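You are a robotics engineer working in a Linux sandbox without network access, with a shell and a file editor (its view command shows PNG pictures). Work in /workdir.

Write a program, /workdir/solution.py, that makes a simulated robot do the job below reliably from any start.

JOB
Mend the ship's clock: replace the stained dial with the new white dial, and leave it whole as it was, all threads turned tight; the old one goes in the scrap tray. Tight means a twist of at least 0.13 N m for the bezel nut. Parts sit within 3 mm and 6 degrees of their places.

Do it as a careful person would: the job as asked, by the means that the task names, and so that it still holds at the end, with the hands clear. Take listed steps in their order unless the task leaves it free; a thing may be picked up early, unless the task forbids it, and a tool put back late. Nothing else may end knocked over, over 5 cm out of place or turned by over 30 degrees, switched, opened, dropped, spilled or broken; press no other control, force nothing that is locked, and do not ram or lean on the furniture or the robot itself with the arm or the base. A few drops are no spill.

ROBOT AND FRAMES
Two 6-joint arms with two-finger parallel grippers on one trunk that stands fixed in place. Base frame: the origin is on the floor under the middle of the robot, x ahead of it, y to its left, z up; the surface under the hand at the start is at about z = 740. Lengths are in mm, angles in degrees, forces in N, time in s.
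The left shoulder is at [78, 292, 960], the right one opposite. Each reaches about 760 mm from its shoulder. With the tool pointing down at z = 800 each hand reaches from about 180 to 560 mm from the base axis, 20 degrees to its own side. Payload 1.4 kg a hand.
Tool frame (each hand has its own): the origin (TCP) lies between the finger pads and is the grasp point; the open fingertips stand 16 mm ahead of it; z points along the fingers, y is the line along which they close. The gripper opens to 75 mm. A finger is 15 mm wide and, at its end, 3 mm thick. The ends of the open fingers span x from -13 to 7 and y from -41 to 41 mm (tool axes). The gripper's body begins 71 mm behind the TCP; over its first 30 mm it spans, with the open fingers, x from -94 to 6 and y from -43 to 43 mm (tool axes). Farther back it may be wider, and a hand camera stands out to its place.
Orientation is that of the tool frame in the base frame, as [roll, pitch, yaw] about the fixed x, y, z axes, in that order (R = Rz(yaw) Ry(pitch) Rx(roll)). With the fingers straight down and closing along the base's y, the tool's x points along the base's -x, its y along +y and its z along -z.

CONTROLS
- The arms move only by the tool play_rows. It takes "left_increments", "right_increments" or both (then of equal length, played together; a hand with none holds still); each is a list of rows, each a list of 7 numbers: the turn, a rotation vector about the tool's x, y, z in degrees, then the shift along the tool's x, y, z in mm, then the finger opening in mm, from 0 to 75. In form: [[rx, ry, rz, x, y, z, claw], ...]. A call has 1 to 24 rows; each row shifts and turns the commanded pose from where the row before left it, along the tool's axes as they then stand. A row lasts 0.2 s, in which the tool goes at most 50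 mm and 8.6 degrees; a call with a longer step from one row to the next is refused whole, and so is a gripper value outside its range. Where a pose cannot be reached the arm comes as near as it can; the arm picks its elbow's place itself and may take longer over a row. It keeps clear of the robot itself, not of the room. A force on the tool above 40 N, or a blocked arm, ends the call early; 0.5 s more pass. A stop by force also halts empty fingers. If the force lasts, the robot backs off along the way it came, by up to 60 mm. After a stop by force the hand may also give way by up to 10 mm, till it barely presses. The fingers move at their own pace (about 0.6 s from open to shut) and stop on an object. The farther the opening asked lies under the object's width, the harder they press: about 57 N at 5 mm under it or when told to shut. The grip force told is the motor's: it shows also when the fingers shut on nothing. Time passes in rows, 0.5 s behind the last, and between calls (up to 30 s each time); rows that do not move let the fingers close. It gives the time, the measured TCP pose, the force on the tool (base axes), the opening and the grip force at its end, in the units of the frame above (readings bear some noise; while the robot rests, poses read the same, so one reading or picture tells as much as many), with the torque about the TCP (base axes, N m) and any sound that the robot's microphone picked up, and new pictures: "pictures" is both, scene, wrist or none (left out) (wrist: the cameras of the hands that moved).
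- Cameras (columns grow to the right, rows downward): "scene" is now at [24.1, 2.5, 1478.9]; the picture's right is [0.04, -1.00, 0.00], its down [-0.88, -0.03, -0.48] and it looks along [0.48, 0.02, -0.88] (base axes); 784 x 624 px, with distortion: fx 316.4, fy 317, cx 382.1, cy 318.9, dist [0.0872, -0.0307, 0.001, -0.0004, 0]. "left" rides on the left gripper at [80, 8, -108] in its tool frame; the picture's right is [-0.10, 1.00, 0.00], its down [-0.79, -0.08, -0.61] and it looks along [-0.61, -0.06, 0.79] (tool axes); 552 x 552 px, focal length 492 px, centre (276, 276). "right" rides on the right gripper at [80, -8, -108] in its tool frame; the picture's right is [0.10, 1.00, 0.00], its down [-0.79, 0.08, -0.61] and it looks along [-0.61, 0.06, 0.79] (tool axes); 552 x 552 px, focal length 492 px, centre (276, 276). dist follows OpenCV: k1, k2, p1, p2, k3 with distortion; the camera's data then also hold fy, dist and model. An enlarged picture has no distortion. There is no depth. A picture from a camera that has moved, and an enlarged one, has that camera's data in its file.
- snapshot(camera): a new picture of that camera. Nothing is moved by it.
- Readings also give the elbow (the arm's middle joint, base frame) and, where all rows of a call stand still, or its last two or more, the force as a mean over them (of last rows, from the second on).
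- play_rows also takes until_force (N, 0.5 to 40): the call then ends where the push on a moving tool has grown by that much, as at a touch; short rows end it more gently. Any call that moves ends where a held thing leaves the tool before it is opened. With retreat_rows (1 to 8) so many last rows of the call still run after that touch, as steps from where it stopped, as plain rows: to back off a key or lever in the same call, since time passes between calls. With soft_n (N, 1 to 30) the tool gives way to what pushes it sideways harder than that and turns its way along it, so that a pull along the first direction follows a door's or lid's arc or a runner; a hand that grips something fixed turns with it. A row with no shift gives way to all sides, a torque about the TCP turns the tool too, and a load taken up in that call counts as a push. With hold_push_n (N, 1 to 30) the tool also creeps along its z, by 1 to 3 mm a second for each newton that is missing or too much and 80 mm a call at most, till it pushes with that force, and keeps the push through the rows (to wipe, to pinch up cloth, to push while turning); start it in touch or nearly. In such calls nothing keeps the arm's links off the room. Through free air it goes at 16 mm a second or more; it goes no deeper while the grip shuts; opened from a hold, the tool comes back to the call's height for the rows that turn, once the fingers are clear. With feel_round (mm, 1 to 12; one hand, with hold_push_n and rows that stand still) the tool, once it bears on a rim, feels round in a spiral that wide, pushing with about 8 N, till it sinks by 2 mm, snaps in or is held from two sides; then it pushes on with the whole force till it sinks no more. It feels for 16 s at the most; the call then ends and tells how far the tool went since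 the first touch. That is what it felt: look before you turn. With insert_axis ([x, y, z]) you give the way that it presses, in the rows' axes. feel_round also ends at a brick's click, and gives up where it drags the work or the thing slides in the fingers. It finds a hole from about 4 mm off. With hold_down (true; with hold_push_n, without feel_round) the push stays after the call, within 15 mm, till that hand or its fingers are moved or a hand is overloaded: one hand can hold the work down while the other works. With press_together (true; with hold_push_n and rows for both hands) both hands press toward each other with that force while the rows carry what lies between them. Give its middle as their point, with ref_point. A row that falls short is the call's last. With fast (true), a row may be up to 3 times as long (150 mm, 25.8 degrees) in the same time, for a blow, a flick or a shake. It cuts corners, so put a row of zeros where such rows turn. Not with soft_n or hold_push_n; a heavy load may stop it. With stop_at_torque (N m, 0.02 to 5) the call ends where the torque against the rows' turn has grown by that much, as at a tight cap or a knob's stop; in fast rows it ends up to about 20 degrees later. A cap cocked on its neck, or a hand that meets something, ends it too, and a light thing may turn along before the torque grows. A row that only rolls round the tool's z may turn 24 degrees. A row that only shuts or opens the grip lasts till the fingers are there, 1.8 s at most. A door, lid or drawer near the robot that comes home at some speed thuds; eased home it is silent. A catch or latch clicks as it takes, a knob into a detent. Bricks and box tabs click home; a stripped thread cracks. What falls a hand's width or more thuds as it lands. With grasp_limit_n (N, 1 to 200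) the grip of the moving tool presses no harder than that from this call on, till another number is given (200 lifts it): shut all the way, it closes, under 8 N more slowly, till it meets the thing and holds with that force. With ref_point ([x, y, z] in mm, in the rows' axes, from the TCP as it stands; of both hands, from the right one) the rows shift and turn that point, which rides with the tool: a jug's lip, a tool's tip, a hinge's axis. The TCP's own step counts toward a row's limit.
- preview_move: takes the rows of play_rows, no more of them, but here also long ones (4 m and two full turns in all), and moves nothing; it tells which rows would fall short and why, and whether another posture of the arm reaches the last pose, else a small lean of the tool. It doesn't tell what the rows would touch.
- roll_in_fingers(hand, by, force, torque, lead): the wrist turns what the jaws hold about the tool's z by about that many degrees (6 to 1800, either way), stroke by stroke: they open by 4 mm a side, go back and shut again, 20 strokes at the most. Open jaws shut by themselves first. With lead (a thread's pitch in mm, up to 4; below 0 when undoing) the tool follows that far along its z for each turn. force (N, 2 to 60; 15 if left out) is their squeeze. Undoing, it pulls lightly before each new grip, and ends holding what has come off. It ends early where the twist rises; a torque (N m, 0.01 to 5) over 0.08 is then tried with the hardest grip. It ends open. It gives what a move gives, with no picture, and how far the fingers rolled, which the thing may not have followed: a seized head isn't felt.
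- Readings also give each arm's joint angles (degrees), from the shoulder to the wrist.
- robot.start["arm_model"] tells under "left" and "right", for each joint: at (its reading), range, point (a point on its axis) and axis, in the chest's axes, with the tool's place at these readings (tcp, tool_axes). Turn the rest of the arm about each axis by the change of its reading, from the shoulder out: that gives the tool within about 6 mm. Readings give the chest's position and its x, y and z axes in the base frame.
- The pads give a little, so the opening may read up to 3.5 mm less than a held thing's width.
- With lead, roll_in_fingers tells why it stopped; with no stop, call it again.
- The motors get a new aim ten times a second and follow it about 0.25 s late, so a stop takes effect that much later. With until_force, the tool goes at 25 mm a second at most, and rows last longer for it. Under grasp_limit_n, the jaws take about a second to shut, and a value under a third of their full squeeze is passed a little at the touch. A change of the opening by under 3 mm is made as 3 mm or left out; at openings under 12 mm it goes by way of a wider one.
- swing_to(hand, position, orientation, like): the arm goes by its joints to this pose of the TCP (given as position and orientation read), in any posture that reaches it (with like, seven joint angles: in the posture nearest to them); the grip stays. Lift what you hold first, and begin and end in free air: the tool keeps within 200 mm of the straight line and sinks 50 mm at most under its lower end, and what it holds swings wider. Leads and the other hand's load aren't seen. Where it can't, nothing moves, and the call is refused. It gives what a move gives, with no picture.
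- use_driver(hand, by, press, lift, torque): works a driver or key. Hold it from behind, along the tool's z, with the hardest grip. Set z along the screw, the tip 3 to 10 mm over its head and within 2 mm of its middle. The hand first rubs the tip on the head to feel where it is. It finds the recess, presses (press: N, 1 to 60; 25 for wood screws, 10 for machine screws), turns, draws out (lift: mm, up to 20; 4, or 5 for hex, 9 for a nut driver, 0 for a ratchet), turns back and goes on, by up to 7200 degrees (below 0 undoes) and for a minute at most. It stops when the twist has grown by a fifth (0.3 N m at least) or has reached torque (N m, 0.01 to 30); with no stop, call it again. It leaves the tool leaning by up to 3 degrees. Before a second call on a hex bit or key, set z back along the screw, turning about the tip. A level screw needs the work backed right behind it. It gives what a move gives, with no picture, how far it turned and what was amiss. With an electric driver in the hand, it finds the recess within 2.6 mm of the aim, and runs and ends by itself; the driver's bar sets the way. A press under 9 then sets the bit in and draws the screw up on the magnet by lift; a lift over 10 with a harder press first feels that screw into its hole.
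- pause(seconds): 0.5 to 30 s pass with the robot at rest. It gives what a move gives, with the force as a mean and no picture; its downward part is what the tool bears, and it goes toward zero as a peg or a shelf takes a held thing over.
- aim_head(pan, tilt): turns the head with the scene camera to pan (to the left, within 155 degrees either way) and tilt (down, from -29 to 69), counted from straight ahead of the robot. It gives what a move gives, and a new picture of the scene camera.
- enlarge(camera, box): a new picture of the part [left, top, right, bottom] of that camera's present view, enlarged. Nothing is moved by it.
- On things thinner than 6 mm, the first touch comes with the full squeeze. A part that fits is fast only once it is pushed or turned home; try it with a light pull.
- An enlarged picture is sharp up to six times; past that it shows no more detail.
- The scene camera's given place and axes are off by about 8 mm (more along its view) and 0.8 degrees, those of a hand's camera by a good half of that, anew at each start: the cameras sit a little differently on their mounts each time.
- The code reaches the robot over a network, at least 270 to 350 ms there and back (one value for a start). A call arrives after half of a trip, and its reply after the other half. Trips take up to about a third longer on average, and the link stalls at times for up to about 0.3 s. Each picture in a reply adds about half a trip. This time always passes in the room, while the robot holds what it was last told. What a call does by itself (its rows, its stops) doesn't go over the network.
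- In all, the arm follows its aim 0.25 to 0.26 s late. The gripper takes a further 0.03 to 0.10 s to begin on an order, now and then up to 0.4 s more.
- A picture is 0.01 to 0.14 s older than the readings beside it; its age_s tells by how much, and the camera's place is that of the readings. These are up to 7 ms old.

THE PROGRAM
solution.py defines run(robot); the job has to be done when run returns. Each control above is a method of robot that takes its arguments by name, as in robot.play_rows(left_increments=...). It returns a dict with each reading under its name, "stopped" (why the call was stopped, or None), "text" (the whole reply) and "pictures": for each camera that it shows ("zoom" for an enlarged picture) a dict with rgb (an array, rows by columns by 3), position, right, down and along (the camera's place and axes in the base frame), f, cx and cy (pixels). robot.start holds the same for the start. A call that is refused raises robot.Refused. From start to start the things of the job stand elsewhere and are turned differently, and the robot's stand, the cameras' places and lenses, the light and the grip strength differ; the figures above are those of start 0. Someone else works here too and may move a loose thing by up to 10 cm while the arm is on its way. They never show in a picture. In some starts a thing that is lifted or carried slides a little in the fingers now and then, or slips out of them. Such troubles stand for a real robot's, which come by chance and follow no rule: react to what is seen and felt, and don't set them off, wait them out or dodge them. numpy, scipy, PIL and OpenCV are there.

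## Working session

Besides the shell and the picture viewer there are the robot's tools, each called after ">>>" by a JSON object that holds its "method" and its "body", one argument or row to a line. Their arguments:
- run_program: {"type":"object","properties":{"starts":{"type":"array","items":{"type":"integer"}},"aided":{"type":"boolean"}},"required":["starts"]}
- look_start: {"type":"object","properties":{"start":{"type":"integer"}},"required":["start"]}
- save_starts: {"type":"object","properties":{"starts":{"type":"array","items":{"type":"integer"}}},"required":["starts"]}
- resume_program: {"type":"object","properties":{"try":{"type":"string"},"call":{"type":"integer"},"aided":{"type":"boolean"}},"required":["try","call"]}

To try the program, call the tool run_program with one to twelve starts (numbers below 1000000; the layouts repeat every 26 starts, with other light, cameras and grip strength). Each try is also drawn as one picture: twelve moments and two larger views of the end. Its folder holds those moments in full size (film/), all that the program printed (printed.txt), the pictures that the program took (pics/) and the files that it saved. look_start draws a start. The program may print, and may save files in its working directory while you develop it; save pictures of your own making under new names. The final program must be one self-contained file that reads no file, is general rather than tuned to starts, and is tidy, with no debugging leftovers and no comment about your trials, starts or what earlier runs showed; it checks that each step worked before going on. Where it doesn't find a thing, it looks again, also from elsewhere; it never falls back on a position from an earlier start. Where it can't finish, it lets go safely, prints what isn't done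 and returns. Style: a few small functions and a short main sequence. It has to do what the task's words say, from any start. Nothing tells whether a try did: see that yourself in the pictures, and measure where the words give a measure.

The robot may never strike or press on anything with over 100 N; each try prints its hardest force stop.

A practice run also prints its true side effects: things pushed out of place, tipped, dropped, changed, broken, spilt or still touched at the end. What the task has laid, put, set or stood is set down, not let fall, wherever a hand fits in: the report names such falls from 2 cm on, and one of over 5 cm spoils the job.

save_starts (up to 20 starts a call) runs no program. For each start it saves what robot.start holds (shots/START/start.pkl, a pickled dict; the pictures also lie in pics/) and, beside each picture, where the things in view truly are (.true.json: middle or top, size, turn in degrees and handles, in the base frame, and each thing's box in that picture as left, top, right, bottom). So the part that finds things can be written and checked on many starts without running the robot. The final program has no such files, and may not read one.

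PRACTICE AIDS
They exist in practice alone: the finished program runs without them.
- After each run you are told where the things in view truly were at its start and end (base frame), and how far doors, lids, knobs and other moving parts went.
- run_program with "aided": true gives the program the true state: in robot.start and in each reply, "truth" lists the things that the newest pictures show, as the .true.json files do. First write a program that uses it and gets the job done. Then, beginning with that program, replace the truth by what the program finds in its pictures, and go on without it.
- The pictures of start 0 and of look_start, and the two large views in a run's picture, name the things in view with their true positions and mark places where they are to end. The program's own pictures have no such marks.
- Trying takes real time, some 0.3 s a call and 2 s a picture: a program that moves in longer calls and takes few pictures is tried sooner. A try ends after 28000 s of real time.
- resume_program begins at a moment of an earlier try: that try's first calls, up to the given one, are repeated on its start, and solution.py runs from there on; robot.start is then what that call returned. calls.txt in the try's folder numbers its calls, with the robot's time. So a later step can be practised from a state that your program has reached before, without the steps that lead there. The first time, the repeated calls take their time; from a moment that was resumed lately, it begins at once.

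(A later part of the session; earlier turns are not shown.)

```bash
cd /workdir && ls runs/031_start124 && ls runs/031_start124/pics | wc -l && ls runs/031_start124/pics | head -4 && sed -n '1,3p' runs/031_start124/calls.txt && awk '$1+0>=225 && $1+0<=262' runs/031_start124/calls.txt | cut -c1-150; ls runs/031_start124/pics | grep png | awk -F_ '$1+0>=0' | tr '\n' ' ' | cut -c1-2500
```

```text
calls.txt
film
film.png
pics
printed.txt
solution.py
244
000_left.json
000_left.png
000_right.json
000_right.png
1 2.4 s play_rows
2 5.5 s play_rows
3 6.9 s aim_head
225 637.6 s enlarge
226 641.2 s play_rows
227 643.4 s play_rows
228 645.1 s play_rows
229 645.4 s enlarge
230 648.6 s play_rows
231 649.0 s enlarge
232 653.5 s play_rows
233 655.8 s play_rows
234 656.2 s enlarge
235 659.4 s play_rows
236 659.8 s enlarge
237 661.9 s play_rows
238 662.3 s enlarge
239 664.4 s play_rows
240 666.2 s play_rows
241 667.7 s play_rows
242 669.0 s play_rows
243 673.2 s play_rows
244 677.5 s play_rows
245 681.8 s play_rows
246 686.0 s play_rows
247 688.0 s play_rows
248 690.1 s play_rows
249 694.3 s play_rows
250 698.6 s play_rows
251 702.9 s play_rows
252 707.2 s play_rows
253 709.2 s play_rows
254 712.1 s play_rows
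255 714.9 s play_rows
256 715.2 s enlarge
257 717.6 s play_rows
258 717.9 s enlarge
259 721.2 s play_rows
260 721.5 s enlarge
261 723.7 s play_rows
262 724.0 s enlarge
000_left.png 000_right.png 000_scene.png 004_scene.png 005_zoom.png 008_left.png 009_left.png 013_right.png 014_right.png 018_zoom.png 021_left.png 023_left.png 029_left.png 038_left.png 047_left.png 055_zoom.png 058_zoom.png 063_zoom.png 065_left.png 068_left.png 073_left.png 080_left.png 087_left.png 094_zoom.png 096_zoom.png 101_zoom.png 104_left.png 107_left.png 111_left.png 118_left.png 124_left.png 131_zoom.png 133_zoom.png 137_zoom.png 140_left.png 142_left.png 149_zoom.png 151_zoom.png 155_zoom.png 157_left.png 159_left.png 173_left.png 176_left.png 181_zoom.png 183_zoom.png 188_zoom.png 190_left.png 192_left.png 206_left.png 207_left.png 209_left.png 210_zoom.png 212_zoom.png 214_zoom.png 217_zoom.png 219_zoom.png 222_zoom.png 225_zoom.png 229_zoom.png 231_zoom.png 233_zoom.png 237_zoom.png 239_zoom.png 242_zoom.png 245_zoom.png 247_zoom.png 249_zoom.png 251_zoom.png 253_zoom.png 257_right.png 259_right.png 265_zoom.png 267_zoom.png 269_zoom.png 274_zoom.png 276_zoom.png 279_zoom.png 281_zoom.png 283_zoom.png 302_zoom.png 304_zoom.png 307_zoom.png 309_zoom.png 328_left.png 329_left.png 332_zoom.png 334_zoom.png 336_zoom.png 340_zoom.png 342_zoom.png 344_zoom.png 346_zoom.png 348_zoom.png 350_zoom.png 352_zoom.png 354_zoom.png 357_zoom.png 359_zoom.png 361_zoom.png 364_zoom.png 383_zoom.png 385_zoom.png 387_zoom.png 389_zoom.png 409_left.png 410_left.png 413_zoom.png 415_zoom.png 417_zoom.png 419_zoom.png 423_zoom.png 425_zoom.png 427_zoom.png 429_zoom.png 431_zoom.png 433_zoom.png 435_zoom.png 437_zoom.png 456_zoom.png 458_zoom.png 460_zoom.png 462_zoom.png 
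```

View /workdir/runs/031_start124/film.png

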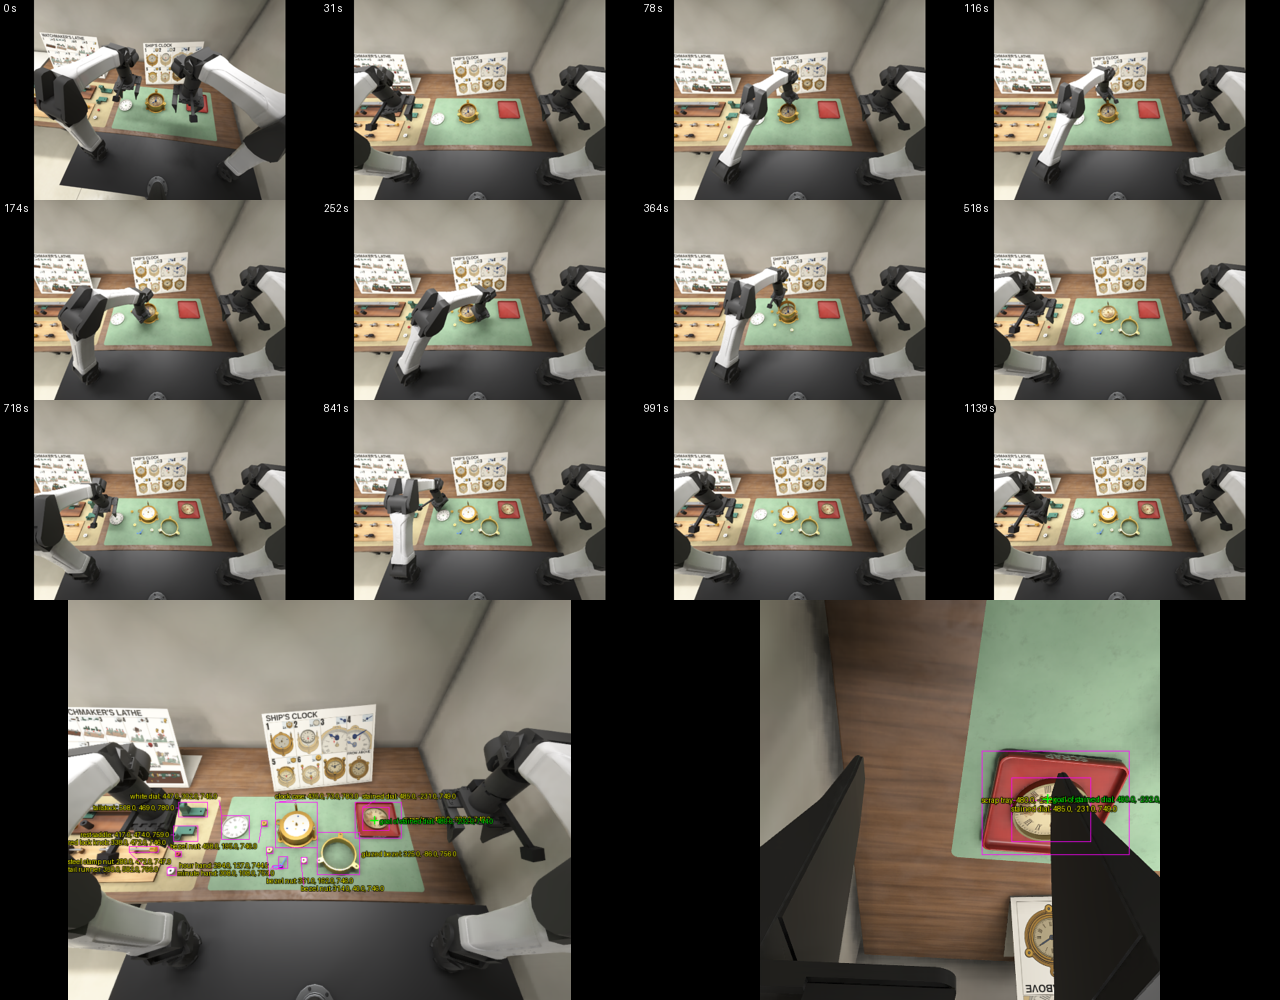

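```bash
cd /workdir && ls && wc -l src/*.py && cat src/f_job.py
```

```text
build.sh
crop.py
dev
ins.py
lay.py
lg.sh
log.txt
mont.py
mt.py
ov.py
pics
pull.py
rows.py
runs
shots
solution.py
src
src_020
src_021
src_024
src_025
src_026
src_027
src_028
src_029
src_030
src_031
start0
tmp
   82 src/a_geom.py
  122 src/b_shapes.py
  134 src/c_vision.py
  263 src/d_arm.py
   68 src/e_table.py
  599 src/f_job.py
  127 src/g_nut.py
  168 src/h_main.py
 1563 total
# ---------------------------------------------------------------- the parts

FACE = 45.5  # the height of the dial's face in the clock
PITCH, THREAD = 0.8, 5.0  # of a stud; above its thread it ends in a plain tip
BACK, FORE = -31, 37  # the hand can lean this far before its body, or its camera, meets the table


class Part:
    """A loose thing. Its pose is None while it sits at home in the clock."""

    def __init__(self, name, shape, size, period, home=None, rise=0, width=0, grips=(), marks=((0, 0, 0),), slack=2.5, falls=()):
        self.name, self.shape, self.size, self.home = name, shape, size, home
        self.period = period  # it looks the same when turned by this angle
        self.small = size < 45  # then a picture does not tell its distance well
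        self.rise = rise  # this far over its home it meets the studs or the arbor
        self.width = width
        self.places = grips  # for the fingertips: x, y, z, heading
        self.marks, self.slack = np.array(marks), slack  # it is led by the first mark, and down when all are within slack
        self.rests = [shape.grounded(frame(turn=(0, dip, 0)) @ frame(turn=(roll, 0, 0))) for roll, dip in falls]
        self.astray = False  # it has fallen, and does not stand upright on the table
        self.out = 0.0  # a nut stands this far up its thread
        self.misses = 0
        self.pose = self.arm = self.held = None

    def tumbled(self):
        return self.small and self.astray and tilt_of(self.pose) > 35

    def hemmed_in(self):
        return self.small and self.astray and not self.tumbled()

    @property
    def opening(self):
        return self.width + (7 if self.hemmed_in() else 11)

    def grips(self, lean):
        if self.tumbled():
            tools = self.across(self.pose, lean)
        elif self.hemmed_in():
            tools = (tips_at(self.pose[:3, 3] + (*polar(ahead, heading), 1 + abs(lean) / 12), heading, lean)
                     for heading in range(0, 360, 15) for ahead in (0, 3, -2))
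        else:
            return [tips_at((x, y, z + abs(lean) / 12), heading, lean) for x, y, z, heading in self.places]
        return [inv(self.pose) @ tool for tool in tools]

    def across(self, pose, lean):
        """Tool poses across a tumbled part. Leaning right back, the hand faces the end that is to come up."""
        ground, overturned = self.shape.lowest(pose), tilt_of(pose) > 160
        offsets = (0, 15, 165, 180, 195, 345) if overturned and self.period else range(0, 360, 15)
        for offset in [0] if lean == BACK and (self.period or not overturned) else offsets:
            heading = bearing(pose[:2, 0 if overturned else 2]) + offset
            waist = apply(pose, (0, 0, 5.5 + 3.5 * abs(np.cos(np.radians(offset)))))
            ahead = max(1, waist[2] - ground - 3) * np.tan(np.radians(lean))
            yield tips_at((*(waist[:2] + polar(ahead, heading)), ground + abs(lean) / 12), heading, lean)

    def turns(self, steps, pose=np.eye(4)):
        """The turns to try in a search, so many steps either way at the most."""
        step, period = max(2, 150 / self.size), 360 if 35 < tilt_of(pose) < 160 else self.period
        steps = min(steps, round(period / 2 / step))
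        return step * np.arange(-steps, steps + 1)

    def height(self, pose):
        """How far it stands over its home, at the most, in a pose counted from there."""
        return (apply(pose, self.marks) - self.marks)[:, 2].max()

    def sits(self, pose):
        """Whether it is down, square and level, in a pose counted from its home."""
        return self.height(pose) < self.slack + 0.5 and abs(yaw_of(pose)) < 4 and (self.small or tilt_of(pose) < 1.3)

    def gripped(self):
        play = self.width - 4 if self.small and self.astray else min(3, 0.6 * self.width)
        return self.arm is not None and abs(self.arm.width - self.width) < play


def make_parts():
    by_rim = [(*polar(46.5, a), 3.5, a + side) for a in range(0, 360, 10) if abs(a - 90) > 15 for side in (-90, 90)]
    by_wall = [(*polar(56.7, a + side * off), 26, a + side * (off + 90)) for a in POST_ANGLES for side in (-1, 1) for off in (30, 45)]
    by_hub, by_knurl = [(0, 0, 0, a) for a in (-10, 10, 170, 190)], [(0, 0, 0, a) for a in range(0, 360, 20)]
    rim, blade = [(*polar(48, a), 0) for a in range(0, 360, 90)], [(0, 0, 0), (25, 0, 0)]
    hand_falls, nut_falls = [(0, 0), (0, -14), (0, 15), (180, 0), (90, 7), (-90, 7)], [(0, 0), (53, 0), (90, 0), (180, 0)]
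    return ([Part(name, DIAL, 52, 0, up(44), 18, 3, by_rim, [(0, 0, 0), *rim], 2.3) for name in ('stained dial', 'white dial')]
            + [Part('hour hand', HOUR, 30, 360, flat(0, 0, 47, 145), 15, 12, by_hub, blade, 4.5, hand_falls),
               Part('minute hand', MINUTE, 41, 360, flat(0, 0, 56, 30), 6, 12, by_hub, blade, 3.5, hand_falls),
               Part('bezel', BEZEL, 80, 120, up(44), 16, 6.5, by_wall, [(0, 0, 26), *rim], 3)]
            + [Part('bezel nut', NUT, 10, 0, flat(*post, 76), 5, 19, by_knurl, falls=nut_falls) for post in POSTS])


class Bench:
    """The clock, its parts and the tray, and the ways to handle them."""

    def __init__(self, robot):
        self.robot, self.arms = robot, [Arm(robot, side) for side in ('left', 'right')]
        self.parts, self.tray = make_parts(), Part('scrap tray', TRAY, 105, 90)
        self.old, self.new, self.hour, self.minute, self.bezel, *self.nuts = self.parts
        self.hands = [self.hour, self.minute]
        self.clock, self.table, self.berth, self.clutter = up(TABLE), None, None, None
        self.correction = np.eye(4)  # of the scene camera's place

    # ------------------------------------------------------------ knowing where things are

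    def pose(self, part):
        return self.clock @ up(part.out) @ part.home if part.pose is None else part.pose

    def outline(self):
        """The clock as it now stands; loose parts close to it hide its edges."""
        shape = CASE
        for part in self.parts:
            if part.pose is None:
                shape += part.shape.placed(up(part.out) @ part.home)
            elif norm((part.pose - self.clock)[:3, 3]) < 140:
                shape = shape.behind(part.shape.placed(up(2) @ inv(self.clock) @ part.pose))
        return shape

    def loose(self, but=None):
        return [part for part in (*self.parts, self.tray) if part.pose is not None and part is not but]

    def handiest(self, pose):
        return sorted(self.arms, key=lambda arm: abs(norm(arm.base - pose[:2, 3]) - 330))

    def retire(self, but=None):
        """Take the arms out of the way."""
        for arm in self.arms:
            rest = tips_at((280, 370 * np.sign(arm.base[1]), 975), 0)
            if arm is not but and norm(arm.pose()[:3, 3] - rest[:3, 3]) > 40:
                arm.travel(rest)

    def survey(self):
        self.retire()
        self.table = Survey(self.robot, self.correction)
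        return self.table

    def begin(self, pan, tilt):
        """Find the things, and fit both arms to one place of the clock."""
        self.retire()
        self.robot.aim_head(pan=pan, tilt=tilt)
        self.correction, self.new.pose = np.eye(4), np.eye(4)
        table = self.survey()
        clock = table.find(self.outline(), table.disc(table.brass, 80, 120), range(0, 360, 8), 45)
        blades = np.vstack([apply(hand.home, np.linspace((8, 0, 1), (28, 0, 1))) for hand in self.hands])
        self.clock = max((clock @ flat(0, 0, 0, a) for a in (0, 120, 240)), key=lambda T: table.blueness(apply(T, blades)))
        looks = [(arm, self.meet(arm, (8, 2)), arm.pose()) for arm in self.handiest(clock)]
        self.clock = self.clock @ frame(*np.split(unframe(inv(self.clock) @ looks[0][1]) / 2, 2))
        for arm, place, tool in looks:
            arm.offset = arm.offset + arm.inverse(self.clock @ inv(place) @ tool)[0] - arm.inverse(tool)[0]
        self.correction = frame(self.clock[:3, 3] - clock[:3, 3])
        table = self.survey()
        self.tray.pose = table.find(TRAY, table.disc(table.red, 65, 110), range(0, 90, 10), 20)
        self.new.pose = table.find(DIAL, table.disc(table.white & ~table.leaflets, 40, 56), [0], 15)
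        self.clutter = (margin_of(~table.things) < 10) & ~near(self.tray.pose, 120) & ~near(self.new.pose, 70)
        self.berth = next(self.plans(self.bezel, self.spots(self.bezel)), None)

    def meet(self, arm, loose):
        """Look at the clock from above, however far off the arm's readings are; if it is gone, find it anew."""
        place, wrist = self.clock, [(0,) * 6 + (i, j, k) for i in (-3, 0, 3) for j in (-3, 0, 3) for k in (-3, 3)]
        for turn in (0, 0, 30, -30):
            self.retire(arm)
            arm.claw, heading = 75, arm.outward(place[:, 3]) + turn
            arm.travel(arm.aloft(tips_at((*(place[:2, 3] - polar(60, heading)), SAFE), heading, 5)))
            if arm.find_mount() > 0.8:
                quality, clock, offset = arm.sight(arm.look(), self.outline(), place, loose, 2, 45, wrist, 4)
                if quality > 0.6:
                    self.clock, arm.offset = clock, offset
                    return clock
            place, loose = self.survey().find(self.outline(), self.clock, range(-48, 49, 8), 130), (8, 3)
        raise Trouble('the clock is not in sight')

    def watch(self, arm):
        """Look at the clock; if the fit is poor, try whether it has slid or turned."""
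        view, shape = arm.look(), self.outline()
        best = arm.sight(view, shape, self.clock)
        if best[0] < 0.8:
            variants = [(a, 0, 0, 0, sag, 0, -sag) for a in range(-24, 25, 4) for sag in (-1, 0, 1)]
            moved = arm.sight(view, shape, self.clock, (5, 5), 0.5, 20, variants, 3)
            best = moved if moved[0] > best[0] + 0.04 else best
        if best[0] < 0.52:
            raise Trouble('the clock is not in its place')
        _, self.clock, arm.offset = best

    def view_of(self, arm, part, guess, span, others=()):
        """A picture of what lies near guess, in which other nuts, and these other parts, are covered."""
        view = arm.look(apply(guess, part.shape.middle), 2.2 * (part.size + span))
        for other in (*self.nuts, *others):
            rim = apply(inv(arm.pose() @ arm.mount) @ self.pose(other), other.shape.edges[:, :3])
            if other is not part and rim[:, 2].min() > 50:
                view.cover(rim, 8)
        if part in self.hands and part.arm is None:
            view.keep(view.colour[..., 2] < -0.25)  # blue
        if part is self.tray:
            view.keep(view.colour[..., 1] > 0.7)  # red
        return view

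    def found(self, arm, part, view, pose, widest):
        """Take note of a fitted pose; the new dial's turn is read from its face."""
        if part is self.new:
            pose = pose @ flat(0, 0, 0, dial_turn(view, inv(arm.pose() @ arm.mount) @ pose, widest))
        part.pose = pose

    def spy(self, arm, part, span):
        """Look at a loose thing that lies as it did."""
        guess = part.pose if part.astray else flat(*part.pose[:2, 3], TABLE, yaw_of(part.pose))
        view, turns = self.view_of(arm, part, guess, span), part.turns(99 if span > 10 else 6, guess)
        loose = (span, 6 if guess[2, 3] < TABLE + 30 else 1 if part.small else 3, 3 if part.astray else 1, 60)
        quality, pose = arm.find(view, part, guess, loose, span, turns, (-5, 0, 5, 10) if len(turns) < 20 else (-3, 4))
        if quality < 0.55:
            raise Trouble(f'the {part.name} is not in its place')
        self.found(arm, part, view, pose, 180 if span > 10 else 10)

    def off_middle(self, pose):
        """How far a pose lies from the middle of the clock, or of the bezel if that is nearer."""
        return min(norm((pose - T)[:2, 3]) for T in (self.clock, self.pose(self.bezel)))

    def in_sight(self, eye, part, pose):
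        """The share of a part at this pose that nothing hides from a camera."""
        rays = np.linspace(apply(up(5) @ pose, part.shape.edges[::9, :3]), eye[:3, 3], 200)
        return 1 - self.obstacles(part).holds(rays, 0).any(0).mean()

    def landings(self, arm, part, view, place):
        """Fits of a part that has tumbled near a place, or has fallen onto the clock, the bezel's glass or the tray's rim."""
        eye = arm.pose() @ arm.mount
        if part.small:
            tops = [self.pose(self.bezel) @ up(23.5)] + [self.clock @ up(FACE)] * (self.bezel.pose is not None)
            floors = [0] + [top[2, 3] - TABLE for top in tops if norm((top - place)[:2, 3]) < 110]
            for floor, rest in list(product(floors, part.rests))[1:]:
                quality, pose = arm.find(view, part, up(floor) @ place @ rest, (45, 6, 5, 60), 45, part.turns(99, rest))
                sight, sunk = (eye - pose)[:3, 3], floor and max(0, TABLE + floor - part.shape.lowest(pose))
                pose = frame(sight * sunk / sight[2]) @ pose
                borne = self.off_middle(pose) < 58 if floor else not self.table.hit_by(pose[None, :3, 3])
                if borne and self.in_sight(eye, part, pose) > 0.4:
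                    yield quality, pose
        elif part is not self.tray and (self.off_middle(place) < 130 or norm((place - self.tray.pose)[:2, 3]) < 150):
            for shift in [(0, 0)] + [polar(35, a) for a in range(0, 360, 60)]:
                guess = frame((*shift, 50 if self.off_middle(place) < 130 else 15)) @ place
                pose = arm.find(view, part, guess, (45, 30, 30, 1), 25, (0,), range(-21, 36, 7), range(-36, 37, 6))[1]
                quality, pose = arm.find(view, part, pose, (5, 5, 3, 60), 5, part.turns(99))
                sight, rim = (inv(pose) @ eye)[:3, 3], apply(up(-8) @ pose, part.shape.edges[:, :3])
                if sight[2] > 0.4 * norm(sight) and self.obstacles(part).holds(rim, 8).any():
                    yield quality, pose

    def spot(self, arm, part, place):
        """Look for a thing that may lie anyhow near a place; returns how well it fits, or 0 if it is not there."""
        place = flat(*place[:2, 3], TABLE, yaw_of(part.pose))
        twins = [other for pair in (self.hands, (self.old, self.new)) for other in pair if part in pair]
        view = self.view_of(arm, part, up(20) @ place, 55, twins)
        usual = arm.find(view, part, place, (45, 6, 1, 60), 45, part.turns(99), (0,) if part.small else (-5, 0, 5, 10))
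        usual = usual[0] * (self.in_sight(arm.pose() @ arm.mount, part, usual[1]) > 0.4), usual[1]
        others = [(quality - 0.07, pose) for quality, pose in self.landings(arm, part, view, place)] if usual[0] < 0.78 else []
        quality, pose = max([usual] + others, key=lambda result: result[0])
< truncated lines 286-340 >
...for blob in blobs(self.survey().things & ~known & near(last, 300))
                  if part.small or blob.sum() * CELL ** 2 > 1200]
        yield from sorted(places, key=lambda place: norm((place - last)[:2, 3]))[:4]

    def in_clock(self, part):
        """Look for a part at its home; tells whether it is there."""
        arm = self.handiest(self.clock)[0]
        self.meet(arm, (3, 3))
        arm.travel(arm.aloft(tips_at(apply(self.clock @ part.home, (0, 0, 0)), arm.outward(self.clock[:, 3]), 5)))
        self.watch(arm)
        return self.gauge(arm, part) is not None

    def search(self, part):
        """Look for a thing at its home, where it last was, on the clock, where the scene camera sees something, and round about.

        Other edges can pass for a fallen part, so a weak fit of one counts only if there is no better.
        """
        last = part.pose = self.pose(part)
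        off, best = norm((last - self.clock)[:2, 3]), (0, last, part.astray)
        if off < 85 and self.in_clock(part):
            return True
        round_about = [frame((*polar(radius, a), 0)) @ last for radius in (80, 150) for a in range(0, 360, 4800 // radius)]
        for place in chain([last], [self.clock] * bool(off < 130), self.strays(part, last), round_about):
            quality = self.visit(part, place)
            if quality > 0.66 * part.astray:
                return True
            best = max(best, (quality, part.pose, part.astray), key=lambda find: find[0])
        quality, part.pose, part.astray = best
        return quality > 0

    def seek(self, part):
        if not self.search(part):
            raise Trouble(f'the {part.name} is lost')

    # ------------------------------------------------------------ planning

    def obstacles(self, part):
        others = [other.shape.placed(self.pose(other)) for other in (*self.parts, self.tray) if other is not part]
        return sum(others, CASE.placed(self.clock))

    def allows(self, arm, part, tool, spare):
        """Whether the arm can bring its hand to this pose from above, with something to spare."""
        points = apply(tool, hand_points(part.opening))
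        return (not self.obstacles(part).holds(points, 1.5 + spare / 4).any() and not self.table.hit_by(points)
                and min(arm.room(tool), arm.room(up(part.rise + 20) @ tool)) > max(1, spare))

    def plans(self, part, goals):
        """Arms, grips and goals (from goals(arm, grip)) that serve to take a part from where it is to there; the best first."""
        def cost(arm, grip):
            return strain(arm, start @ grip) + 300 * abs(grip[2, 1]) * norm(grip[:2, 1])  # a grip askew is a poor one
        start = self.pose(part)
        for spare in (12, 3, -3):
            leans = (BACK, 0, 16, 26, 34) if part.tumbled() else (0, 8, 16, 24, 32)
            for lean in leans + (-14, -28) * (spare < 12 and part.pose is not None):
                for arm, grip in sorted(product(self.arms, part.grips(lean)), key=lambda option: cost(*option)):
                    if self.allows(arm, part, start @ grip, spare):
                        suitable = (goal for goal in goals(arm, grip) if self.allows(arm, part, goal @ grip, spare))
                        yield from ((arm, grip, goal) for goal in islice(suitable, 1))

    def destination(self, part, goals):
        """One of the goals that suits the grip in which a part is held."""
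        arm, grip = part.arm, inv(part.held)
        for spare in (12, 1):
            for goal in goals(arm, grip):
                if self.allows(arm, part, goal @ grip, spare):
                    return goal
        raise Trouble(f'there is no place for the {part.name}')

    def spots(self, part, turn_up=False):
        """Goals on the free mat near the clock, for a tumbled part as it lies or turned up. The bezel's berth is kept free."""
        taken = [(self.clock, 82)] + [(other.pose, min(other.size, 80)) for other in self.loose(part)]
        if self.berth and self.bezel.pose is None and part is not self.bezel:
            taken.append((self.berth[2], 90))
        start = self.pose(part)
        things = self.table.things & ~near(start, part.size + 20 if part.pose is not None else 0)
        room = margin_of((PLAN[..., 0] > 170) & ~sum((near(*circle) for circle in taken), things))[::4, ::4] - part.size
        fits = (room > min(6, 68 - part.size)) & (margin_of(self.table.area)[::4, ::4] > 25)
        places, lack = PLAN[::4, ::4][fits], np.maximum(0, 30 - room[fits])
        ways = sum(share * norm(places[:, :2] - T[:2, 3], axis=1) for share, T in ((0.6, self.clock), (0.4, start)))
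        costs = ways + 12 * lack + 3 * np.maximum(0, 310 - places[:, 0])

        def goals(arm, grip):
            lie, reach, tried = np.eye(4), norm(places[:, :2] - arm.base, axis=1), []
            if part.tumbled():
                tool = part.pose @ grip
                if turn_up and tilt_of(tool) > 158:
                    return
                swing = turn_up * min(tilt_of(part.pose), 180 - tilt_of(tool) + FORE)
                lie = part.shape.grounded(tool @ frame(turn=(0, -swing, 0)) @ inv(grip))
            for place in places[np.argsort(costs + 5 * np.maximum(0, abs(reach - 360) - 80))]:
                if len(tried) < (20 if part.small else 8) and all(norm(place - other) > 35 for other in tried):
                    tried.append(place)
                    yield from (goal for goal in turned(flat(*place) @ lie, arm, grip) if self.suits(arm, part, goal))
        return goals

    def suits(self, arm, part, goal):
        """Whether a part is clear of all else at a goal and, if tumbled, can be taken from there to be turned up."""
        edges = apply(goal, part.shape.edges[:, :3])
        return (edges[:, 0].min() > 175 and not self.obstacles(part).holds(edges, 8).any()
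                and (tilt_of(goal) < 35 or any(self.allows(arm, part, tool, 8) for tool in part.across(goal, BACK))))

    # ------------------------------------------------------------ handling

    def close_in(self, arm, part, grip):
        """Bring the open fingers round a part, looking on the way."""
        self.retire(arm)
        arm.claw = part.opening
        arm.travel(up(part.rise + 20) @ self.pose(part) @ grip)
        for span in (25, 5):
            if part.pose is None or (part.small and norm((part.pose - self.clock)[:2, 3]) < 60):
                self.watch(arm)
            if part.pose is not None:
                self.spy(arm, part, span)
            (arm.ease if span > 5 else arm.line_up)(up(14) @ self.pose(part) @ grip)
        for height in (6, 0):
            arm.ease(up(height) @ self.pose(part) @ grip)

    def take(self, arm, part, grip):
        """Close the fingers on a part. Beside a small one they first feel for the ground, which tells its height."""
        on_top = part is self.minute and part.pose is None
        self.close_in(arm, part, up(4 * on_top) @ grip)
        place = self.pose(part).copy()
        if part.small and not on_top:
            error = arm.touch_down() - (part.shape.lowest(place) if part.tumbled() else place[2, 3])
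            if error > (11 if part.astray else 6):
                raise Trouble(f'the fingers do not get down beside the {part.name}')
            place[2, 3] += max(error, -4 if part.hemmed_in() else -99) + 1.5 * (part.pose is None)
        arm.grip(0)
        part.arm, part.held = arm, inv(arm.pose()) @ place
        part.held[1, 3] = inv(grip)[1, 3]
        if not part.gripped():
            raise Trouble(f'the fingers have missed the {part.name}')

    def pry(self, hand):
        """Lever a hand loose, for a pull would lift the clock: the fingertips stand on the dial, and their flanks hold the hub."""
        def merit(arm, grip):
            tool = up(-25) @ self.pose(hand) @ grip
            return min(15, arm.room(tool)), -strain(arm, tool)
        behind, headings = (17, range(14, 81, 22)) if hand is self.minute else (9, range(-80, 81, 20))
        grips = [tips_at((*polar(-behind, a), FACE - hand.home[2, 3]), a) for a in headings]
        arm, grip = max(product(self.arms, grips), key=lambda option: merit(*option))
        self.close_in(arm, hand, grip)
        arm.touch_down()
        arm.grip(0)
        start, heel = arm.pose(), frame((7, 0, TIP))
        for angle in range(0, 13, 2):
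            arm.move(up(-25) @ start @ heel @ frame(turn=(0, -angle, 0)) @ inv(heel), 8)
            if unframe(inv(start) @ arm.pose())[4] < -4:
                break
        arm.grip(hand.opening)
        arm.part_from(hand.opening)

    def lift(self, part):
        """Draw a part up, too lightly for the clock to come with it; where it sticks, the wrist swings."""
        arm, start, gained = part.arm, part.arm.pose(), 0
        for count in range(5):
            upright = frame(turn=0.7 * unframe(inv(arm.pose()) @ start)[3:])
            arm.toward(up(gained + 22) @ start @ upright, 5)
            arm.weave(SPIRAL if count else STILL[:1])
            arm.go()
            gained = arm.pose()[2, 3] - start[2, 3]
            if gained > part.rise + 4:
                part.pose = arm.pose() @ part.held
                return
        arm.move(start, 5)
        raise Trouble(f'the {part.name} does not come up')

    def release(self, part):
        arm, part.arm = part.arm, None
        part.pose = arm.pose() @ part.held
        arm.part_from(part.opening)

    def set_down(self, part, goal):
        part.arm.toward(up(12) @ goal @ inv(part.held), 8)
        part.arm.move(up(-10) @ goal @ inv(part.held), 3)
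        self.release(part)

    def lay(self, part, goal):
        """Carry a part to goal and set it down there."""
        arm = part.arm
        arm.travel(up(30) @ goal @ inv(part.held))
        self.inspect(part)
        self.set_down(part, goal)
        if part.astray:
            self.seek(part)
        else:
            self.spy(arm, part, 8)

    def height(self, part):
        """How far a held part stands over its home."""
        return part.height(inv(self.clock @ up(part.out) @ part.home) @ part.arm.pose() @ part.held)

    def guide(self, part, pose, swings):
        """Ease a held part to a pose, and look where it and the clock then are."""
        part.arm.ease(pose @ inv(part.held), apply(part.held, part.marks[0]), swings)
        self.inspect(part)
        self.watch(part.arm)

    def hover(self, part, goal):
        """Bring a held part just over the studs or the arbor, and line it up with goal (clock frame)."""
        part.arm.travel(self.clock @ up(part.rise + 20) @ goal @ inv(part.held))
        self.inspect(part)
        self.watch(part.arm)
        for gap in (11, 5, 2.5):
            self.guide(part, self.clock @ up(part.rise + gap) @ goal, SPIRAL)

    def lower(self, part, goal, swings):
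        """Let a hovering part down with a light push, so that it finds its way; tells whether it has gone home.

        A push on leaning fingers drives them on sideways, so these take smaller steps and are drawn back.
        """
        push, lean = 0, part.small * part.arm.pose()[:2, 2]  # push: by so many mm the aim lies deeper than the part has come
        while push < 12 and self.height(part) > part.slack:
            before = self.height(part)
            depth = min(9 - 11 * norm(lean), before + 3, 14 - push)
            back = -1.5 * lean * max(0, depth - max(0, before - part.rise)) * (before > part.rise - 1.5)
            aim = self.clock @ up(before) @ goal if push < 4 or norm(lean) > 0.2 else part.pose
            self.guide(part, frame((*back, -depth)) @ aim, swings)
            push = max(0, push + depth - before + self.height(part))
            if norm((self.clock @ goal - part.pose)[:2, 3]) > (4 if self.height(part) < part.rise - 2 else 8):
                return False
        return self.height(part) <= (8 if part is self.bezel else part.slack)

    def press(self, arm):
        """Push harder and harder, till something snaps; then ease off."""
        for _ in range(15):
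            if 'snap' in arm.heard or not arm.slide(-10):
                break
        arm.move(up(-6) @ arm.pose(), 6)

    def seat(self, part, goal):
        """Set a held part into the clock, at goal in its frame."""
        arm = part.arm
        for swings in 2 * ROSETTES:
            arm.heard = ''
            self.hover(part, goal)
            if self.lower(part, goal, swings):
                break
            self.lift(part)
        else:
            raise Trouble(f'the {part.name} does not go home')
        if part in self.hands:
            self.press(arm)
        self.release(part)
        self.watch(arm)
        off = self.gauge(arm, part)
        if off is None or not (part in self.nuts or part.sits(off)):
            raise Trouble(f'the {part.name} does not sit right')
        if part in self.hands and 'snap' not in arm.heard.split('pop')[-1]:
            raise Trouble(f'the {part.name} has not snapped on')

    def carry(self, part, goals):
        """Take a part up, with a grip that suits one of the goals; after each miss with the next best."""
        plans = list(islice(self.plans(part, goals), part.misses + 1))
        if not plans:
            raise Trouble(f'no grip serves for the {part.name}')
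        arm, grip, _ = plans[-1]
        part.misses += 1
        if part in self.hands and part.pose is None:
            self.pry(part)
        self.take(arm, part, grip)
        self.lift(part)
        self.inspect(part)
        part.misses = 0

    def let_go(self):
        """Set down what is held, and take the hands up out of the work."""
        for part in self.parts:
            if part.gripped() and part.pose is not None:
                try:
                    if self.height(part) < part.rise + 10:
                        self.lift(part)
                    goal = self.destination(part, self.spots(part))
                    part.arm.travel(up(30) @ goal @ inv(part.held))
                    self.set_down(part, goal)
                except Trouble:
                    pass
            if part.arm:
                part.pose, part.arm = part.arm.pose() @ part.held, None
        for arm in self.arms:
            if arm.pose()[2, 3] < SAFE:
                arm.toward(arm.pose(), 12)
                arm.wait(2)
                arm.wait(3, max(arm.claw, min(75, arm.width + 11)))
                arm.toward(up(25) @ arm.pose(), 8)
                arm.play(grasp_limit_n=200)


def strain(arm, tool):
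    """How awkward a pose is for an arm."""
    return abs(wrap(heading_of(tool) - arm.outward(tool[:, 3]))) + max(0, norm(tool[:2, 3] - arm.base) - 400)


def turned(place, arm, grip):
    """A pose turned about the upright so that a grip faces outward from the arm, and then more and more across."""
    outward = arm.outward(place[:, 3]) - heading_of(place @ grip)
    return [flat(*place[:3, 3], outward + roll) @ attitude(place) for roll in (0, 30, -30, 60, -60, 88, -88)]
```

```bash
cd /workdir && cat src/h_main.py && ls runs | tail -30
```

```text
# ---------------------------------------------------------------- the steps of the job

def put_aside(bench, part, goals=None):
    bench.carry(part, goals or bench.spots(part))
    bench.lay(part, bench.destination(part, goals or bench.spots(part)))


def set_right(bench, part):
    """Bring a part that has fallen to stand on the mat. A tumbled one is taken leaning back and set down leaning forward."""
    for _ in range(6):
        if not part.astray:
            return
        goals = bench.spots(part, turn_up=True)
        put_aside(bench, part, goals if part.tumbled() and any(bench.plans(part, goals)) else None)
    raise Trouble(f'the {part.name} does not stand upright')


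def face_up(bench, bezel):
    """Turn the bezel over if it lies on its glass: lifted lightly by a lug, it swivels and is laid over like a page."""
    twin = Part('bezel', UPTURNED, 80, 120, rise=20, width=18)
    course = [(71, 0), (71, 132)] + [(60 - x, z) for z, x in polar(130, np.arange(0, 79, 6)).T]
    courses = [[tips_at((*polar(x, a), z), a) for x, z in course] for a in POST_ANGLES]

    def ways(pose):
        return ((arm, tools) for arm, tools in product(bench.arms, courses)
                if all(bench.allows(arm, bezel, pose @ tool, 1) for tool in tools[::3]))
    for _ in range(5):
        twin.pose = bezel.pose
        if bench.visit(twin, bezel.pose) < bench.visit(bezel, bezel.pose) + 0.03 or twin.astray:
            return
        arm, tools = next(ways(twin.pose), (None, None))
        if arm is None:
            spots = bench.spots(bezel)
            put_aside(bench, bezel, lambda arm, grip: (goal for goal in spots(arm, grip) if any(ways(goal))))
            continue
        bench.close_in(arm, twin, tools[0])
        arm.touch_down()
        arm.grip(0, grasp_limit_n=14)
        for tool in tools[1:]:
            arm.toward(twin.pose @ tool, 8)
        arm.play()
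        arm.part_from(twin.opening)
        arm.grip(twin.opening, grasp_limit_n=200)
        bench.seek(bezel)
    raise Trouble('the bezel lies on its glass')


def unscrew(bench, nut):
    if nut.pose is None:
        Thread(bench, nut).undo()
        bench.lift(nut)
        bench.inspect(nut)
        bench.lay(nut, bench.destination(nut, bench.spots(nut)))


def take_off(bench, part):
    if part.pose is None:
        put_aside(bench, part)


def scrap(bench, dial):
    def goals(arm, grip):
        return turned(up(4) @ bench.tray.pose, arm, grip)

    def in_tray():
        return abs((inv(bench.tray.pose) @ bench.pose(dial))[:2, 3]).max() < 24
    if not in_tray():
        fetch(bench, dial, goals)
        bench.seek(bench.tray)
        bench.lay(dial, bench.destination(dial, goals))
    bench.seek(bench.tray)
    if not in_tray():
        raise Trouble('the stained dial is not in the tray')


def fetch(bench, part, goals):
    """Take a part up for one of the goals; if no grip serves, by way of another place on the mat."""
    for _ in range(3):
        if any(bench.plans(part, goals)):
            break
        part.astray = part.pose is not None
        put_aside(bench, part)
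        set_right(bench, part)
    bench.carry(part, goals)


def install(bench, part):
    if part is bench.new and part.pose is not None:
        bench.seek(part)
    fetch(bench, part, lambda arm, grip: [bench.clock @ part.home])
    bench.seat(part, part.home)


def screw_on(bench, nut):
    def goals(arm, grip):
        return turned(bench.clock @ up(THREAD) @ nut.home, arm, grip)
    if nut.pose is not None:
        nut.out = THREAD
        fetch(bench, nut, goals)
        bench.seat(nut, inv(bench.clock) @ bench.destination(nut, goals))
    Thread(bench, nut).do_up()


def take_stock(bench, part):
    """Find the clock and the other loose things anew, and clear away those that crowd a part."""
    bench.meet(bench.handiest(bench.clock)[0], (3, 3))
    edges = apply(bench.pose(part), part.shape.edges[:, :3])
    for other in sorted(bench.loose(part), key=lambda other: -other.size):
        if bench.search(other) and other in bench.loose() and other not in (bench.tray, bench.old):
            if other.shape.placed(other.pose).holds(edges, 30).any():
                put_aside(bench, other)


def attempt(bench, step, part):
    """Do a step. After a mishap, set down what is held, find the part and try again."""
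    for count in range(7):
        try:
            if count:
                bench.let_go()
                if count in (2, 5):
                    take_stock(bench, part)
                bench.seek(part)
            set_right(bench, part)
            if count and part is bench.bezel and part.pose is not None:
                face_up(bench, part)
            return step(bench, part)
        except (Trouble, bench.robot.Refused) as trouble:
            print(f'{step.__name__}: {trouble}')
    raise Trouble(f'{step.__name__} has failed for the {part.name}')


def look_round(bench):
    for pan, tilt in ((0, 55), (8, 58), (-8, 52)):
        try:
            return bench.begin(pan, tilt)
        except Trouble as trouble:
            print(f'look_round: {trouble}')
    raise Trouble('the things of the job were not found')


def job(bench):
    return ([(unscrew, nut) for nut in bench.nuts] + [(take_off, part) for part in (bench.bezel, bench.minute, bench.hour)]
            + [(scrap, bench.old)] + [(install, part) for part in (bench.new, bench.hour, bench.minute, bench.bezel)]
            + [(screw_on, nut) for nut in bench.nuts])


def withdraw(bench):
    """Let go of all, and take the hands clear."""
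    for _ in range(3):
        try:
            bench.let_go()
            return bench.retire()
        except Trouble as trouble:
            print(f'withdraw: {trouble}')


def run(robot):
    bench = Bench(robot)
    steps = job(bench)
    try:
        look_round(bench)
        while steps:
            attempt(bench, *steps[0])
            del steps[0]
        print('The clock is mended.')
    except Trouble as trouble:
        print(f'{trouble}. Not done:', ', '.join(f'{step.__name__} ({part.name})' for step, part in steps))
    withdraw(bench)
029_start17
029_start3
029_start4
029_start5
029_start7
029_start9
030_start58
030_start63
030_start64
030_start65
030_start66
030_start68
030_start69
030_start70
030_start72
030_start73
030_start75
030_start77
031_start104
031_start105
031_start106
031_start108
031_start110
031_start117
031_start119
031_start120
031_start121
031_start123
031_start124
031_start125
```

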